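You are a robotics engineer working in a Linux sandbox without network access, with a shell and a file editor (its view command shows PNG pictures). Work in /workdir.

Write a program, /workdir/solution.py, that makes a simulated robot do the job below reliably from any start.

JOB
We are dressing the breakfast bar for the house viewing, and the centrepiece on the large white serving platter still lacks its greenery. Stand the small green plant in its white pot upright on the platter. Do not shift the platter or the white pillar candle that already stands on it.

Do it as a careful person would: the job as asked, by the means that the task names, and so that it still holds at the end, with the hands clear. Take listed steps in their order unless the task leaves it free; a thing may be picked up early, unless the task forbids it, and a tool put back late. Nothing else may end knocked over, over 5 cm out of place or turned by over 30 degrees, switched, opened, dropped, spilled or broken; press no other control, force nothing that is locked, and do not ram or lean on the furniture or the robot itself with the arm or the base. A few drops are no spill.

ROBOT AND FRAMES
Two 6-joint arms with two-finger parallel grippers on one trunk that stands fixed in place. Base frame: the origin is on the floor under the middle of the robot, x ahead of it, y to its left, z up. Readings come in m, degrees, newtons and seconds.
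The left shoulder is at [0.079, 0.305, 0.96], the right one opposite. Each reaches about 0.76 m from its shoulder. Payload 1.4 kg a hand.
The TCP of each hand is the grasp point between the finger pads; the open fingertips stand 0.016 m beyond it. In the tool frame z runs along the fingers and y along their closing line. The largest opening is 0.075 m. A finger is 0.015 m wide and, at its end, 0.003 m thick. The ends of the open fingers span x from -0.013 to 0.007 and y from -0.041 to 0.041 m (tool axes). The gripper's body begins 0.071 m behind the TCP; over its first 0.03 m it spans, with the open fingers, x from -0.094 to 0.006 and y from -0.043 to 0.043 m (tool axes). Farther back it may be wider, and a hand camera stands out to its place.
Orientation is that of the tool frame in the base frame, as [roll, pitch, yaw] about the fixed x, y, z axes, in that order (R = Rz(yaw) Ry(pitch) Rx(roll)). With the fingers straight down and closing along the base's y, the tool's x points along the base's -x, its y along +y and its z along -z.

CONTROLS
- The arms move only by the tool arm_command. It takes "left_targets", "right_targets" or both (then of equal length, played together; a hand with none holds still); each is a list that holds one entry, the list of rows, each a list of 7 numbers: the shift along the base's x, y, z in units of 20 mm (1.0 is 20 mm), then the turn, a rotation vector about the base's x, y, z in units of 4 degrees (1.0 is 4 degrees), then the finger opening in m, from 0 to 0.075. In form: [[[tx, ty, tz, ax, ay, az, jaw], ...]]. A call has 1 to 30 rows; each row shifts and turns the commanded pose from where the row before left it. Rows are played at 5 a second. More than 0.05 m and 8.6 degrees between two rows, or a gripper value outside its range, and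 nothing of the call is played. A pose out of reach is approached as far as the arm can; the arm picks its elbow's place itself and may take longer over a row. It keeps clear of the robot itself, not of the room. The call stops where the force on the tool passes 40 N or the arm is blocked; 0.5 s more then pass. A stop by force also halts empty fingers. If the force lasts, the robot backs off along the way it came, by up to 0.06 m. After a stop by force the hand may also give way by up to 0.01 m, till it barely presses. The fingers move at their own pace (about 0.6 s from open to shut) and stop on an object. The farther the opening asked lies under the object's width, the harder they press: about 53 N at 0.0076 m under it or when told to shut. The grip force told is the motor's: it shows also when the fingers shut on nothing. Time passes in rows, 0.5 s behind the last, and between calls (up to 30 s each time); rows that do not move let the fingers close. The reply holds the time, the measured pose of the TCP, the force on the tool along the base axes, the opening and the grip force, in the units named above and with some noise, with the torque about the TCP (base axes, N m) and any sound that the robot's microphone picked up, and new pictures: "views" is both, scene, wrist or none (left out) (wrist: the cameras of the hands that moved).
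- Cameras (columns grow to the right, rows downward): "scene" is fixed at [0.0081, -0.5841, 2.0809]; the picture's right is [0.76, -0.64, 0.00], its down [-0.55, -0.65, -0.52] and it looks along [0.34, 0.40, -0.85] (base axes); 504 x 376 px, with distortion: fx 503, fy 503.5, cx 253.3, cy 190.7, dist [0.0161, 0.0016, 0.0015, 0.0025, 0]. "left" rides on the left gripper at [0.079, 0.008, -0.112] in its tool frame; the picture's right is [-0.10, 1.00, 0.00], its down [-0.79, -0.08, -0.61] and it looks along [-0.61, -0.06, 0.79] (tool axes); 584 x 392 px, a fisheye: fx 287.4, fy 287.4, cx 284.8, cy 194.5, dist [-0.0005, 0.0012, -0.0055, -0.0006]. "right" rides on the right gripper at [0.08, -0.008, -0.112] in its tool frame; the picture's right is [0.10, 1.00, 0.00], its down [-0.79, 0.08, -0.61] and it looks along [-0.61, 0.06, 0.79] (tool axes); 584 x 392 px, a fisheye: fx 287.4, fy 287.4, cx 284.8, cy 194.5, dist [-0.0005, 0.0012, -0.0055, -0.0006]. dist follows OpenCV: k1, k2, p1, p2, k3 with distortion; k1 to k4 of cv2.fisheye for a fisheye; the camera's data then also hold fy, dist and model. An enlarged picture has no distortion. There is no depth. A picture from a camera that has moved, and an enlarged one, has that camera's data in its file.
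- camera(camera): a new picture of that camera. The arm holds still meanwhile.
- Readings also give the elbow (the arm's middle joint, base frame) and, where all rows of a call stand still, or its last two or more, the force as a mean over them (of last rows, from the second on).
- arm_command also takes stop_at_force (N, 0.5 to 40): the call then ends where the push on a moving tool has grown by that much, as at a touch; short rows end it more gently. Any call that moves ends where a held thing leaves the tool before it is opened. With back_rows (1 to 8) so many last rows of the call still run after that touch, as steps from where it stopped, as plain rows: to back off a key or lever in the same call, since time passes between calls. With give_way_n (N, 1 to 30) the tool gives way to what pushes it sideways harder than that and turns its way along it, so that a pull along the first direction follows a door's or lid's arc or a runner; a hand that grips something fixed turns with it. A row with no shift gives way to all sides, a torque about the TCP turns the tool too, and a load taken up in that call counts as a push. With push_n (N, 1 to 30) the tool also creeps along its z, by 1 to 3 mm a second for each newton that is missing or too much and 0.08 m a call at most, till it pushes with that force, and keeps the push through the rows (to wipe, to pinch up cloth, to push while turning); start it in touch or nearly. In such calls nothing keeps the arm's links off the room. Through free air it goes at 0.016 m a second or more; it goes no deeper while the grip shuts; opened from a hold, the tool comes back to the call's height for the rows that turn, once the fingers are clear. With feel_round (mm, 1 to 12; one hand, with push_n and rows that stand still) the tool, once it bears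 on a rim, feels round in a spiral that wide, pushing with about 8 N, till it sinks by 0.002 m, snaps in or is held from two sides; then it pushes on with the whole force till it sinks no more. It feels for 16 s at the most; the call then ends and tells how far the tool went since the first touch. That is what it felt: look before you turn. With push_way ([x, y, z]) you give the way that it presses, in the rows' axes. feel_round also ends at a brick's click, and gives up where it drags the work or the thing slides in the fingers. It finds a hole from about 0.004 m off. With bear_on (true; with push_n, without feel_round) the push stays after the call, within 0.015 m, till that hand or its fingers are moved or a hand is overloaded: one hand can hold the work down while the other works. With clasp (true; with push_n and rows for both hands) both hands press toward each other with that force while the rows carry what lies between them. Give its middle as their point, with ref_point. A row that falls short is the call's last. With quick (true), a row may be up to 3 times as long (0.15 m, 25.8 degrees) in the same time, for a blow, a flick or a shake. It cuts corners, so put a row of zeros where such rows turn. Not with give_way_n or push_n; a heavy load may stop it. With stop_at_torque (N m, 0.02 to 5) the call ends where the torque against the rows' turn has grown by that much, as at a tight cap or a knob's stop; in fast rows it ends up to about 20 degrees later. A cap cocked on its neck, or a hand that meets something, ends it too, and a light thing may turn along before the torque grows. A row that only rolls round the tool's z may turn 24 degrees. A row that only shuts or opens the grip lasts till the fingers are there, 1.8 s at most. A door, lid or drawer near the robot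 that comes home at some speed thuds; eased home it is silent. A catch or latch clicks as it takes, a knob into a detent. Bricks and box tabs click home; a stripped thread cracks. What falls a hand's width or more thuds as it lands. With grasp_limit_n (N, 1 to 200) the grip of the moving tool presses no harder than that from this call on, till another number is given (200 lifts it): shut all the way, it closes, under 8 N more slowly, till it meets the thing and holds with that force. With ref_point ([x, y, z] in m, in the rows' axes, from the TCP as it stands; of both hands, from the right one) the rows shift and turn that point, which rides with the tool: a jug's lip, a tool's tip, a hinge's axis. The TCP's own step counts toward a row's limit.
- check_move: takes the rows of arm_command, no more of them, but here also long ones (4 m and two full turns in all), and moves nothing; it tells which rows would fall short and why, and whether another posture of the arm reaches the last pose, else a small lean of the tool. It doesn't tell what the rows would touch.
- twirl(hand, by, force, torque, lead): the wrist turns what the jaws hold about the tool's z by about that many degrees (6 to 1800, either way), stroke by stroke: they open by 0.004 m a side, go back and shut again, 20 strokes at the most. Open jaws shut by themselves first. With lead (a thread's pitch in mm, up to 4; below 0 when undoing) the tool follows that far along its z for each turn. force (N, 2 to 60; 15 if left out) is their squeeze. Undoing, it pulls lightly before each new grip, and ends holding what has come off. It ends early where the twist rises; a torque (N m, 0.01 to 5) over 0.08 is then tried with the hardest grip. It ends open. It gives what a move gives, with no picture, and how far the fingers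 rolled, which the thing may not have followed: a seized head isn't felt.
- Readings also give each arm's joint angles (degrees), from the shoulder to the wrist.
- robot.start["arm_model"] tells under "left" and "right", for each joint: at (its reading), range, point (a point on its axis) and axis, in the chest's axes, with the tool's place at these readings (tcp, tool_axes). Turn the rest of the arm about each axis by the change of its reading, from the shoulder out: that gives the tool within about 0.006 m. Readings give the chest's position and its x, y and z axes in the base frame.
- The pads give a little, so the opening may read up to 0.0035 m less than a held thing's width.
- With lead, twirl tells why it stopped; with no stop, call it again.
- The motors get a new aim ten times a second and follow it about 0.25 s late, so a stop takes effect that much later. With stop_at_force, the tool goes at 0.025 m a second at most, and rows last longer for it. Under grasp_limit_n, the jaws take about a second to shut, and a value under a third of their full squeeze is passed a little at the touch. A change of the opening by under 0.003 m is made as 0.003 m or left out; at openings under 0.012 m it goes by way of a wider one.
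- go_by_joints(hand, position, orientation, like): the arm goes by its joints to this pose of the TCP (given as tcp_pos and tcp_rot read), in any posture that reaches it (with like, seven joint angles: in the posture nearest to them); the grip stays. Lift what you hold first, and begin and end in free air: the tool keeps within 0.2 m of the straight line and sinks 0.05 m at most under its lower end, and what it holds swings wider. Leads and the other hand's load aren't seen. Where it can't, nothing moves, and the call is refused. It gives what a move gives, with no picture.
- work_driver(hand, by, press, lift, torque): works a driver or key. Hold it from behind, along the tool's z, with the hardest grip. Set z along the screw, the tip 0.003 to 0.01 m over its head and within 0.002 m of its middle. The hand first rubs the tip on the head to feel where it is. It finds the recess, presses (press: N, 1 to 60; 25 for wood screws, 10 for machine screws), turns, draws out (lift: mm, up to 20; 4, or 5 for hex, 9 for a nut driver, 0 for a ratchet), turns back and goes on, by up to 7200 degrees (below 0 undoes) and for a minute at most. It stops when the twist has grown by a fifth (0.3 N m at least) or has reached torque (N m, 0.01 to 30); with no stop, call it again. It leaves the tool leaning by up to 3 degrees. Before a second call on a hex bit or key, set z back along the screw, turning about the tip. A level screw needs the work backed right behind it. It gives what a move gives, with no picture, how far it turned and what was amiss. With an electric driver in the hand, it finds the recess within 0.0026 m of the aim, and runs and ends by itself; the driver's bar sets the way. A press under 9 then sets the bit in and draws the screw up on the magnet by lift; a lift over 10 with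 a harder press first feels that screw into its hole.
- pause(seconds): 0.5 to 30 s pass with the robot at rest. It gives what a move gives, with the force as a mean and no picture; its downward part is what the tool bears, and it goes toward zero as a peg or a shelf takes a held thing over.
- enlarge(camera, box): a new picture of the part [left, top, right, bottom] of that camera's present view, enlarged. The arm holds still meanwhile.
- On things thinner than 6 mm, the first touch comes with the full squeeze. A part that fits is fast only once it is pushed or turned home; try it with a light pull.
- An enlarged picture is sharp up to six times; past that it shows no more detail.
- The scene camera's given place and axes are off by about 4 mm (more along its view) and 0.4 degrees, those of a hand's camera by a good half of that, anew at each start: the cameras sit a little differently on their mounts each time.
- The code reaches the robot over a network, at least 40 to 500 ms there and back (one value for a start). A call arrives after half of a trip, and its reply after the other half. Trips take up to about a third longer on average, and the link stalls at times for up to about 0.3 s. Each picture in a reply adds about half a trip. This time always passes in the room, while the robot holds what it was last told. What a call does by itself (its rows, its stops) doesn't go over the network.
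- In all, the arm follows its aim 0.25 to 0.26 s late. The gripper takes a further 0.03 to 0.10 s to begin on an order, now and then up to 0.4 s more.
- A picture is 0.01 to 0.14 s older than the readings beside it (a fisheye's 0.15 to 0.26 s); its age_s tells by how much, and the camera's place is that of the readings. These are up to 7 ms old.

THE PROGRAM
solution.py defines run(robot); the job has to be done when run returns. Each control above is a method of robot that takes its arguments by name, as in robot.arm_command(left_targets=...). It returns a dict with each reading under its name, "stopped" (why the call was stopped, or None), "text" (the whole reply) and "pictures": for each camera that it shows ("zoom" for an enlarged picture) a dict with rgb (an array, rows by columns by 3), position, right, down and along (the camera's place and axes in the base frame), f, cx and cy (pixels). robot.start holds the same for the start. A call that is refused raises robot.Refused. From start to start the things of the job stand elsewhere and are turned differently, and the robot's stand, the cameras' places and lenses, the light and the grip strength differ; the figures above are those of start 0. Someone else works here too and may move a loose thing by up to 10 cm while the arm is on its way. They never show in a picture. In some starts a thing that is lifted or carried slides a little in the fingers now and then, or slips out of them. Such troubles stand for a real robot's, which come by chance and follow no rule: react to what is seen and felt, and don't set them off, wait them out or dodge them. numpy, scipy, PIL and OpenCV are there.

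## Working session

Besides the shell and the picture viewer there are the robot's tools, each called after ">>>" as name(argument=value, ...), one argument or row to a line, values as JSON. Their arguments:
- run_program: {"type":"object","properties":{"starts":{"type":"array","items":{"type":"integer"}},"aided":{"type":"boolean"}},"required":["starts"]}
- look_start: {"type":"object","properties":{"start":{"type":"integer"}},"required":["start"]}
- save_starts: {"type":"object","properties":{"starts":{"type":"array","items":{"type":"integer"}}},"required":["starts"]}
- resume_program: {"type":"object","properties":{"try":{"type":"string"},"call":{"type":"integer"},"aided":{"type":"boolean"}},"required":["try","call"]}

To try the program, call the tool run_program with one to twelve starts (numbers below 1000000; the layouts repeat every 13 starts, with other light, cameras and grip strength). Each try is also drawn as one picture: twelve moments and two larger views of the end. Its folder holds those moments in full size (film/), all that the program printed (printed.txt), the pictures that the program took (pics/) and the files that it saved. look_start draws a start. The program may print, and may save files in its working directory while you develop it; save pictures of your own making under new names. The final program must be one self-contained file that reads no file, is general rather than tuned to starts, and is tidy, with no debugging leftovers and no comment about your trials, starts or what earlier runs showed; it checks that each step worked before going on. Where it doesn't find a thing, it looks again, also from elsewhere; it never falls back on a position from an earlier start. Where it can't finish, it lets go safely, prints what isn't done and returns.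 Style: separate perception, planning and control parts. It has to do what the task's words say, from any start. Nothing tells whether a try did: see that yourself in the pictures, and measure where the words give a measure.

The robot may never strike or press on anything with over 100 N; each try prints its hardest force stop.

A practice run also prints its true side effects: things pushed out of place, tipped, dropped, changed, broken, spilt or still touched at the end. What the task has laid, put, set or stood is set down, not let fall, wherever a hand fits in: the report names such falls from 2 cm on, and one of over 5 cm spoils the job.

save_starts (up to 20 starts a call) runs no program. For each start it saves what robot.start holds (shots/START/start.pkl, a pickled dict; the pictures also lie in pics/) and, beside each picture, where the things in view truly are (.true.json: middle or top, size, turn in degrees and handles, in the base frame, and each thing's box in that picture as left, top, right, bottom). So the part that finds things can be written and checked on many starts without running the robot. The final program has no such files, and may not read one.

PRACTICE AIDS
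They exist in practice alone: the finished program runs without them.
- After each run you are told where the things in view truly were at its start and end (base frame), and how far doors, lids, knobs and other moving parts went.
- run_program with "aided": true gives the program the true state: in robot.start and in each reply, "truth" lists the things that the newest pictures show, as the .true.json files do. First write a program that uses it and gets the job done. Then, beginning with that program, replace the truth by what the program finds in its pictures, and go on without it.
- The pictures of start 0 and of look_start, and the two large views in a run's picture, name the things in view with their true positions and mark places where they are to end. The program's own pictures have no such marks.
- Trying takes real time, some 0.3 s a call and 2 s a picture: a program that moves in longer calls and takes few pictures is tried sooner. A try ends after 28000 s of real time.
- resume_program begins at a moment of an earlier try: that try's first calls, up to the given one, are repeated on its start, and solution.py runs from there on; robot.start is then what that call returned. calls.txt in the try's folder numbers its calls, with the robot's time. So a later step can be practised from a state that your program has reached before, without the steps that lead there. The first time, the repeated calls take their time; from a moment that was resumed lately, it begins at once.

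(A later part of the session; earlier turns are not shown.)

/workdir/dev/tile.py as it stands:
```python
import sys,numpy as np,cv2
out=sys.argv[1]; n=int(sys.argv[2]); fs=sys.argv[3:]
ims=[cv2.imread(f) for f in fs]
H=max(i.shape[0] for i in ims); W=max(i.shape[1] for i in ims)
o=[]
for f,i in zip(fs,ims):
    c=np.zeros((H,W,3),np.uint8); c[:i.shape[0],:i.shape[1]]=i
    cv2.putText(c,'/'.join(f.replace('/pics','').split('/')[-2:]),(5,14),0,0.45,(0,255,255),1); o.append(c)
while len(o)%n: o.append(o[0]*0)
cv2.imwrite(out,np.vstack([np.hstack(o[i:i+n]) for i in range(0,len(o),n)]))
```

```bash
cd /workdir && ls runs/019_start0 | head -8; cut -c1-140 runs/019_start0/trace.txt; echo; cut -c1-140 runs/019_start1/trace.txt
```

```text
calls.txt
film
film.png
ov010_01.png
ov013_02.png
ov020_03.png
ov023_04.png
ov047_05.png
  1   0s sight_platter 0.97 1.00 [ 561.1 -171.4]
  2   0s sight_platter 0.98 1.00 [ 561.7 -172.5]
  2   0s sight_candle 0.60 [ -2. -50.]
  4   0s sight_plant 0.54 0.91 n32 (640 72) tilt 0/54 | true 649 72 z0 yaw 164 tilt 0
  5   0s find_trinkets [(648, 188), (816, -440), (360, -572)]
  5   0s pick l lean 43 h 44 s 4 hd 31 roll 5 slack 2 cost 17.8 (640 72) tilt 0/54
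 10  21s sight_plant 0.54 0.89 n1 (641 71) tilt 0/83 | true 649 72 z0 yaw 164 tilt 0
 10  21s learn [-0.4 -0.   0.1  2.   0.2 -0.1] [-2.3  3.3]
 10  21s pick l lean 52 h 35 s 4 hd 23 roll 10 slack 2 cost 21.3 (641 71) tilt 0/83
 13  23s sight_plant 0.21 0.44 n1 (639 71) tilt 0/88 | true 649 72 z0 yaw 164 tilt 0
 13  23s >>> Trying again: the plant is not where it was seen.
 15  23s sight_plant 0.54 0.91 n32 (640 72) tilt 0/47 | true 649 72 z0 yaw 164 tilt 0
 15  23s pick l lean 49 h 39 s 4 hd -69 roll -10 slack 3 cost 21.8 (640 72) tilt 0/47
 20  42s sight_plant 0.54 0.72 n1 (642 74) tilt 0/86 | true 649 72 z0 yaw 164 tilt 0
 20  42s learn [0.1 0.2 0.3 3.2 1.  1.3] [-1.9 -0.4]
 20  42s pick l lean 49 h 39 s 4 hd -69 roll -10 slack 2 cost 20.5 (642 74) tilt 0/86
 23  44s sight_plant 0.48 0.70 n1 (640 75) tilt 0/44 | true 649 72 z0 yaw 164 tilt 0
 23  44s learn [-0.   0.1  0.1  2.8  0.7  1.4] [ 6.5 -2.7]
 23  44s pick l lean 52 h 35 s 4 hd -67 roll -10 slack 6 cost 19.3 (640 75) tilt 0/44
 25  48s crown_offset [-9.8  0.7  0. ] | true 649 72 z0 yaw 164 tilt 0
 28  52s settle miss [ 2.2 -0.5  3.4] 0.8 F [ 9. -1.  1.]
 29  55s set_jaw gap 47.5
 30  55s crown_offset [-1.7 -8.6 -0.6] | true 641 62 z0 yaw 169 tilt 2
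 30  55s put [lean 46 h 37 s 9] l lean 46 h 37 s 9 hd -100 roll 0 slack 24 cost 7.7 (497 38) tilt 0/0
 32  59s crown_offset [-2.7  2.7  0. ] | true 503 35 z8 yaw 148 tilt 9
 32  59s put [lean 46 h 37 s 9] l lean 46 h 37 s 9 hd -100 roll 0 slack 24 cost 7.4 (497 38) tilt 0/0
 34  62s settle miss [-0.3 -0.5 -1.4] 0.2 F [3. 1. 2.]
 35  62s release  | true 504 33 z3 yaw 147 tilt 9
 36  64s set_jaw gap 54.1
 37  65s set_jaw gap 75.0
 40  69s sight_plant 0.64 0.92 n32 (490 28) tilt 0/23 | true 498 29 z0 yaw 147 tilt 0
 40  69s pick r lean 52 h 36 s 4 hd -24 roll 0 slack 10 cost 8.6 (490 28) tilt 0/23
 47  93s sight_plant 0.01 0.09 n1 (494 31) tilt 0/15 | true 589 54 z-20 yaw 122 tilt 76
 47  93s >>> Trying again: the plant is not where it was seen.
 49  93s sight_plant 0.83 0.86 n32 (585 48) tilt 73/-142 | true 589 54 z-20 yaw 122 tilt 76
 49  93s pick l lean 43 h 40 s 4 hd 5 roll -23 slack 12 cost 14.5 (585 48) tilt 73/-142
 56 116s sight_plant 0.53 0.77 n5 (589 46) tilt 74/-144 | true 589 54 z-20 yaw 122 tilt 76
 56 116s learn [-0.1  0.4  0.3  3.3  0.3  0.9] [ 7.2 -2.1]
 56 116s pick l lean 43 h 40 s 4 hd 3 roll -23 slack 11 cost 14.1 (589 46) tilt 74/-144
 59 119s sight_plant 0.47 0.69 n5 (592 46) tilt 75/-145 | true 589 54 z-20 yaw 122 tilt 76
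 59 119s learn [-0.1  0.5  0.4  3.7  0.1  0.8] [ 2.9 -2. ]
 59 119s pick l lean 43 h 40 s 4 hd 4 roll -23 slack 10 cost 14.2 (592 46) tilt 75/-145
 61 124s crown_offset [-9.9 13.2 -1.7] | true 589 54 z-20 yaw 122 tilt 76
 63 127s settle miss [1.3 0.2 0.5] 0.2 F [-7.  3. -1.]
 64 129s set_jaw gap 48.8
 65 129s crown_offset [-4.8  5.4 -3.1] | true 593 43 z-20 yaw 115 tilt 76
 65 129s put [lean 40 h 39 s 5] l lean 43 h 40 s 3 hd -104 roll 0 slack 28 cost 8.3 (462 38) tilt 0/0
 67 135s crown_offset [-6.   8.   0.3] | true 466 28 z17 yaw 115 tilt 6
 67 135s put [lean 41 h 39 s 5] l lean 44 h 40 s 3 hd -104 roll 0 slack 28 cost 7.7 (462 38) tilt 0/0
 71 140s settle miss [ 2.5  0.5 -0.3] 0.5 F [-1. -2. -2.]
 72 140s release  | true 470 27 z8 yaw 115 tilt 5
 73 141s set_jaw gap 55.9
 74 143s set_jaw gap 74.8
 77 147s sight_plant 0.53 0.82 n32 (459 34) tilt 0/33 | true 468 37 z0 yaw 121 tilt 0
 77 147s pick r lean 52 h 36 s 4 hd -24 roll 0 slack 15 cost 8.5 (459 34) tilt 0/33
 84 170s sight_plant 0.41 0.94 n1 (459 35) tilt 0/43 | true 468 37 z0 yaw 121 tilt 0
 84 170s learn [-0.2  0.1  0.1  1.  -0.7  0.5] [-0.6 -2.8]
 84 170s pick r lean 52 h 36 s 4 hd -24 roll 0 slack 14 cost 7.8 (459 35) tilt 0/43
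 87 172s sight_plant 0.37 0.88 n1 (460 35) tilt 0/76 | true 468 37 z0 yaw 121 tilt 0
 87 172s learn [-0.2  0.1  0.1  0.9 -0.8  0.4] [-1.9 -2.3]
 87 172s pick r lean 52 h 36 s 4 hd -24 roll 0 slack 14 cost 7.6 (460 35) tilt 0/76
 89 177s crown_offset [-6.7  8.9 -0. ] | true 468 37 z0 yaw 121 tilt 0
 91 179s settle miss [ 0.3 -0.1 -1.5] 0.4 F [0. 2. 2.]
 92 182s set_jaw gap 49.3
 93 182s crown_offset [ 0.1  3.2 -0. ] | true 471 35 z0 yaw 131 tilt 1
 93 182s put [lean 48 h 32 s 7] r lean 54 h 34 s 4 hd -44 roll 0 slack 14 cost 1.4 (555 -119) tilt 0/0
 95 186s sight_platter 0.33 0.80 [ 561.7 -172.5]
 95 186s learn [ 0.1 -0.2 -0.   1.  -0.1 -0.6] [-2.5 -3.6]
 96 186s crown_offset [-5.3  8.4  1.1] | true 562 -87 z30 yaw 111 tilt 5
 96 186s put [lean 48 h 32 s 7] r lean 54 h 34 s 4 hd -44 roll 0 slack 15 cost 1.5 (555 -119) tilt 0/0
 98 189s sight_platter 0.39 0.69 [ 561.7 -172.5]
 98 189s learn [ 0.1 -0.2  0.   1.1 -0.2 -0.6] [-1.8 -3.4]
 99 189s crown_offset [-5.2  8.4  1.2] | true 565 -123 z13 yaw 110 tilt 5
 99 189s put [lean 48 h 32 s 7] r lean 54 h 34 s 4 hd -44 roll 0 slack 15 cost 1.4 (555 -119) tilt 0/0
103 194s settle miss [ 1.5 -1.8  2.5] 0.6 F [ 3.  3. -0.]
104 194s release  | true 566 -125 z6 yaw 109 tilt 3
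105 196s set_jaw gap 56.1
106 198s set_jaw gap 75.0
111 212s crown_offset [-1.7 -0.5  0. ] | true 565 -123 z5 yaw 112 tilt 0
111 212s >>> Done: the plant stands on the platter.

  1   0s sight_platter 0.80 1.00 [565.4 -67.8]
  2   0s sight_platter 0.77 0.98 [566.7 -68.8]
  2   0s sight_candle 0.56 [ -2. -50.]
  4   0s sight_plant 0.52 0.98 n32 (672 186) tilt 0/-142 | true 677 184 z0 yaw -171 tilt 0
  5   0s find_trinkets [(652, 292), (816, -332)]
  5   0s pick l lean 49 h 41 s 4 hd -57 roll -10 slack 3 cost 15.9 (672 186) tilt 0/-142
 10  20s sight_plant 0.61 0.94 n1 (672 187) tilt 0/-80 | true 677 184 z0 yaw -171 tilt 0
 10  20s learn [ 0.2  0.3  0.2  0.5  0.9 -0.4] [-1.2 -0.8]
 10  20s pick l lean 49 h 41 s 4 hd -57 roll -10 slack 3 cost 14.9 (672 187) tilt 0/-80
 13  22s sight_plant 0.60 0.96 n1 (672 187) tilt 0/-4 | true 677 184 z0 yaw -171 tilt 0
 13  22s learn [ 0.1  0.3  0.2  0.4  0.9 -0.5] [-1.1 -0.3]
 13  22s pick l lean 49 h 41 s 4 hd -57 roll -10 slack 3 cost 14.8 (672 187) tilt 0/-4
 15  26s crown_offset [-13.1   0.3   0. ] | true 677 184 z0 yaw -171 tilt 0
 16  28s settle miss [0.3 1.1 0.3] 0.3 F [-8.  0. -0.]
 17  30s set_jaw gap 54.3
 18  30s crown_offset [-2.6 -3.  -0.7] | true 673 180 z0 yaw -154 tilt 1
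 18  30s put [lean 45 h 39 s 8] l lean 48 h 41 s 6 hd -88 roll -4 slack 6 cost 1.8 (560 -15) tilt 0/0
 20  35s sight_platter 0.59 0.87 [566.7 -68.8]
 20  35s learn [ 0.2 -0.2 -0.   1.   1.1 -0.6] [-0.9  3.1]
 21  35s crown_offset [-5.1 -7.4 -1.1] | true 549 14 z17 yaw 180 tilt 36
 21  35s put [lean 37 h 38 s 14] l lean 46 h 43 s 7 hd -88 roll -4 slack 6 cost 4.2 (560 -15) tilt 0/0
 23  38s sight_platter 0.70 0.72 [566.7 -68.8]
 23  38s learn [ 0.2 -0.2 -0.1  1.1  1.2 -0.6] [-0.7  3.8]
 24  38s crown_offset [-4.7  5.2 -0.1] | true 551 -20 z51 yaw 180 tilt 33
 24  38s put [lean 37 h 38 s 14] l lean 46 h 43 s 7 hd -88 roll -4 slack 6 cost 4.0 (560 -15) tilt 0/0
 28  45s settle miss [ 1.3 -3.1  6.5] 1.9 F [0. 1. 3.]
 29  45s release  | true 554 -26 z5 yaw 179 tilt 33
 30  46s set_jaw gap 61.2
 31  48s set_jaw gap 75.0
 36  63s crown_offset [-41.8 -56.5   0. ] | true 554 -28 z-16 yaw -172 tilt 70
 38  63s sight_plant 0.31 0.38 n32 (484 -52) tilt 83/-16 | true 554 -28 z-16 yaw -172 tilt 70
 40  63s sight_plant 0.26 0.36 n32 (490 -41) tilt 82/-40 | true 554 -28 z-16 yaw -172 tilt 70
 44  72s sight_plant 0.40 0.55 n32 (528 -1) tilt 83/-120 | true 554 -28 z-16 yaw -172 tilt 70
 52  94s sight_plant 0.27 0.57 n32 (585 -43) tilt 71/-168 | true 554 -28 z-16 yaw -172 tilt 70
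 55 101s sight_plant 0.56 0.94 n32 (549 -49) tilt 72/-155 | true 554 -28 z-16 yaw -172 tilt 70
 55 101s pick l lean 46 h 42 s 4 hd -11 roll -32 slack 12 cost 12.5 (549 -49) tilt 72/-155
 62 123s sight_plant 0.30 0.55 n5 (555 -43) tilt 70/177 | true 554 -28 z-16 yaw -172 tilt 70
 62 123s >>> Trying again: the plant is not where it was seen.
 64 123s sight_plant 0.36 0.90 n32 (550 -35) tilt 78/-106 | true 554 -28 z-16 yaw -172 tilt 70
 69 136s sight_plant 0.30 0.37 n32 (485 -52) tilt 83/-16 | true 554 -28 z-16 yaw -172 tilt 70
 73 144s sight_plant 0.37 0.72 n32 (520 8) tilt 82/-115 | true 554 -28 z-16 yaw -172 tilt 70
 81 166s sight_plant 0.27 0.38 n32 (478 -81) tilt 67/9 | true 554 -28 z-16 yaw -172 tilt 70
 84 173s sight_plant 0.57 0.93 n32 (543 -37) tilt 74/-106 | true 554 -28 z-16 yaw -172 tilt 70
 84 173s pick r lean 49 h 38 s 4 hd 52 roll -19 slack 24 cost 8.6 (543 -37) tilt 74/-106
 87 180s sight_plant 0.38 0.84 n5 (542 -37) tilt 74/-108 | true 554 -28 z-16 yaw -172 tilt 70
 87 180s learn [ 0.1  0.1  0.1  0.5 -0.6  0.3] [-1.3  0.1]
 87 180s pick r lean 49 h 38 s 4 hd 49 roll -19 slack 22 cost 8.6 (542 -37) tilt 74/-108
 90 184s sight_plant 0.28 0.23 n5 (545 -37) tilt 75/-116 | true 554 -28 z-16 yaw -172 tilt 70
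 90 184s >>> Trying again: the plant is not where it was seen.
 92 184s sight_plant 0.44 0.51 n32 (555 -15) tilt 80/-112 | true 554 -28 z-16 yaw -172 tilt 70
 93 184s sight_plant 0.28 0.37 n32 (548 -37) tilt 77/-118 | true 554 -28 z-16 yaw -172 tilt 70
 97 199s sight_plant 0.30 0.37 n32 (491 -39) tilt 82/-40 | true 554 -28 z-16 yaw -172 tilt 70
101 207s sight_plant 0.42 0.68 n32 (525 -0) tilt 82/-109 | true 554 -28 z-16 yaw -172 tilt 70
101 207s pick r lean 49 h 38 s 4 hd 55 roll -16 slack 27 cost 8.7 (525 -0) tilt 82/-109
107 227s sight_plant 0.22 0.25 n5 (534 -15) tilt 82/-105 | true 554 -28 z-16 yaw -172 tilt 70
107 227s >>> Trying again: the plant is not where it was seen.
109 227s sight_plant 0.34 0.51 n32 (554 -34) tilt 73/-141 | true 554 -28 z-16 yaw -172 tilt 70
114 240s sight_plant 0.32 0.38 n32 (484 -52) tilt 83/-16 | true 554 -28 z-16 yaw -172 tilt 70
118 248s sight_plant 0.42 0.75 n32 (521 -0) tilt 82/-110 | true 554 -28 z-16 yaw -172 tilt 70
126 270s sight_plant 0.31 0.42 n32 (479 -64) tilt 68/5 | true 554 -28 z-16 yaw -172 tilt 70
129 277s sight_plant 0.48 0.89 n32 (530 -53) tilt 72/-156 | true 554 -28 z-16 yaw -172 tilt 70
129 277s pick l lean 55 h 28 s 4 hd 1 roll -21 slack 12 cost 16.5 (530 -53) tilt 72/-156
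136 300s sight_plant 0.33 0.62 n5 (540 -43) tilt 71/-172 | true 554 -28 z-16 yaw -172 tilt 70
136 300s learn [ 0.  -0.1 -0.1  1.9  0.5 -1.8] [0.2 1.8]
136 300s pick l lean 46 h 42 s 4 hd -31 roll -35 slack 19 cost 13.6 (540 -43) tilt 71/-172
139 303s sight_plant 0.31 0.50 n5 (539 -41) tilt 72/-178 | true 554 -28 z-16 yaw -172 tilt 70
139 303s >>> Trying again: the plant is not where it was seen.
141 303s sight_plant 0.32 0.43 n32 (557 -17) tilt 80/-105 | true 554 -28 z-16 yaw -172 tilt 70
142 303s sight_plant 0.41 0.94 n32 (545 -49) tilt 72/177 | true 554 -28 z-16 yaw -172 tilt 70
146 318s sight_plant 0.29 0.37 n32 (485 -52) tilt 83/-16 | true 554 -28 z-16 yaw -172 tilt 70
150 326s sight_plant 0.49 0.74 n32 (515 4) tilt 80/-110 | true 554 -28 z-16 yaw -172 tilt 70
150 326s pick r lean 49 h 38 s 4 hd 54 roll -16 slack 27 cost 10.7 (515 4) tilt 80/-110
156 344s sight_plant 0.19 0.23 n5 (497 1) tilt 81/-140 | true 554 -28 z-16 yaw -172 tilt 70
156 344s >>> Trying again: the plant is not where it was seen.
158 344s sight_plant 0.26 0.52 n32 (558 -29) tilt 158/-61 | true 554 -28 z-16 yaw -172 tilt 70
163 358s sight_plant 0.31 0.38 n32 (485 -52) tilt 83/-16 | true 554 -28 z-16 yaw -172 tilt 70
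167 366s sight_plant 0.49 0.77 n32 (510 10) tilt 81/-112 | true 554 -28 z-16 yaw -172 tilt 70
167 366s pick r lean 55 h 30 s 4 hd 46 roll -32 slack 52 cost 9.4 (510 10) tilt 81/-112
173 386s sight_plant 0.22 0.33 n5 (502 -7) tilt 82/-106 | true 554 -28 z-16 yaw -172 tilt 70
173 386s >>> Trying again: the plant is not where it was seen.
175 386s sight_plant 0.34 0.40 n32 (491 -40) tilt 82/-43 | true 554 -28 z-16 yaw -172 tilt 70
180 400s sight_plant 0.29 0.41 n32 (494 -37) tilt 82/-47 | true 554 -28 z-16 yaw -172 tilt 70
184 407s sight_plant 0.49 0.53 n32 (554 -105) tilt 157/46 | true 554 -28 z-16 yaw -172 tilt 70
192 429s sight_plant 0.31 0.41 n32 (479 -70) tilt 67/10 | true 554 -28 z-16 yaw -172 tilt 70
195 436s sight_plant 0.58 0.84 n32 (535 -40) tilt 71/-113 | true 554 -28 z-16 yaw -172 tilt 70
195 436s pick r lean 43 h 46 s 4 hd 29 roll -26 slack 26 cost 10.2 (535 -40) tilt 71/-113
198 443s sight_plant 0.43 0.67 n5 (542 -38) tilt 71/-110 | true 554 -28 z-16 yaw -172 tilt 70
198 443s learn [ 0.   0.   0.1  1.  -0.9  0.1] [-2.9 -1.9]
198 443s pick r lean 46 h 44 s 4 hd 40 roll -23 slack 21 cost 11.5 (542 -38) tilt 71/-110
201 447s sight_plant 0.43 0.72 n5 (543 -37) tilt 69/-109 | true 554 -28 z-16 yaw -172 tilt 70
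201 447s learn [-0.1 -0.   0.1  1.  -1.   0.4] [-4.  -3.3]
201 447s pick r lean 49 h 40 s 4 hd 42 roll -22 slack 20 cost 10.8 (543 -37) tilt 69/-109
203 452s crown_offset [-1.3  0.8  0.9] | true 554 -28 z-16 yaw -172 tilt 70
206 456s settle miss [0.8 0.7 1. ] 0.4 F [-0.  0.  1.]
207 458s set_jaw gap 53.8
208 458s crown_offset [-3.7  0.7 -1.6] | true 551 -30 z-16 yaw -168 tilt 71
208 458s put [lean 49 h 38 s 4] r lean 52 h 39 s 2 hd -32 roll 0 slack 10 cost 2.2 (534 -26) tilt 0/0
210 465s sight_platter 0.47 0.69 [566.6 -68.8]
210 465s learn [ 0.6 -0.1  0.   1.2  0.7  0.6] [2.6 3.3]
211 465s crown_offset [ 0.4 -2.8 -0.3] | true 531 12 z62 yaw -92 tilt 7
211 465s put [lean 47 h 38 s 6] r lean 50 h 39 s 4 hd -32 roll 0 slack 10 cost 2.0 (546 -19) tilt 0/0
213 468s sight_platter 0.50 0.66 [566.7 -68.8]
213 468s learn [ 0.6 -0.2  0.   1.3  0.4  0.5] [1.6 5.3]
214 468s crown_offset [-2.  -1.1  0. ] | true 548 -19 z14 yaw -92 tilt 4
214 468s put [lean 46 h 38 s 6] r lean 49 h 39 s 4 hd -32 roll 0 slack 10 cost 1.5 (546 -19) tilt 0/0
218 473s settle miss [ 1.5 -2.3  1.7] 1.5 F [-5. -4. -1.]
219 473s release  | true 551 -23 z5 yaw -93 tilt 2
220 475s set_jaw gap 60.1
221 477s set_jaw gap 75.0
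226 491s crown_offset [  0.7 -11.2   0. ] | true 550 -22 z5 yaw -92 tilt 0
226 491s >>> Done: the plant stands on the platter.
```

```bash
cd /workdir && ls runs/019_start1/pics/*.png | xargs -n1 basename | head -30 | tr '\n' ' '; python3 dev/tile.py dev/t2.png 4 runs/019_start0/ov0{10,13,20,23}*.png $(ls runs/019_start1/pics/*left.png | sed -n '4,11p')
```

```text
000_left.png 000_right.png 000_scene.png 001_scene.png 002_zoom.png 003_scene.png 004_zoom.png 005_scene.png 011_left.png 012_zoom.png 015_left.png 016_zoom.png 018_left.png 022_left.png 025_left.png 026_left.png 028_left.png 029_left.png 035_left.png 044_scene.png 045_zoom.png 046_scene.png 047_zoom.png 048_scene.png 049_zoom.png 053_left.png 054_zoom.png 057_left.png 064_right.png 065_zoom.png xargs: basename: terminated by signal 13
```

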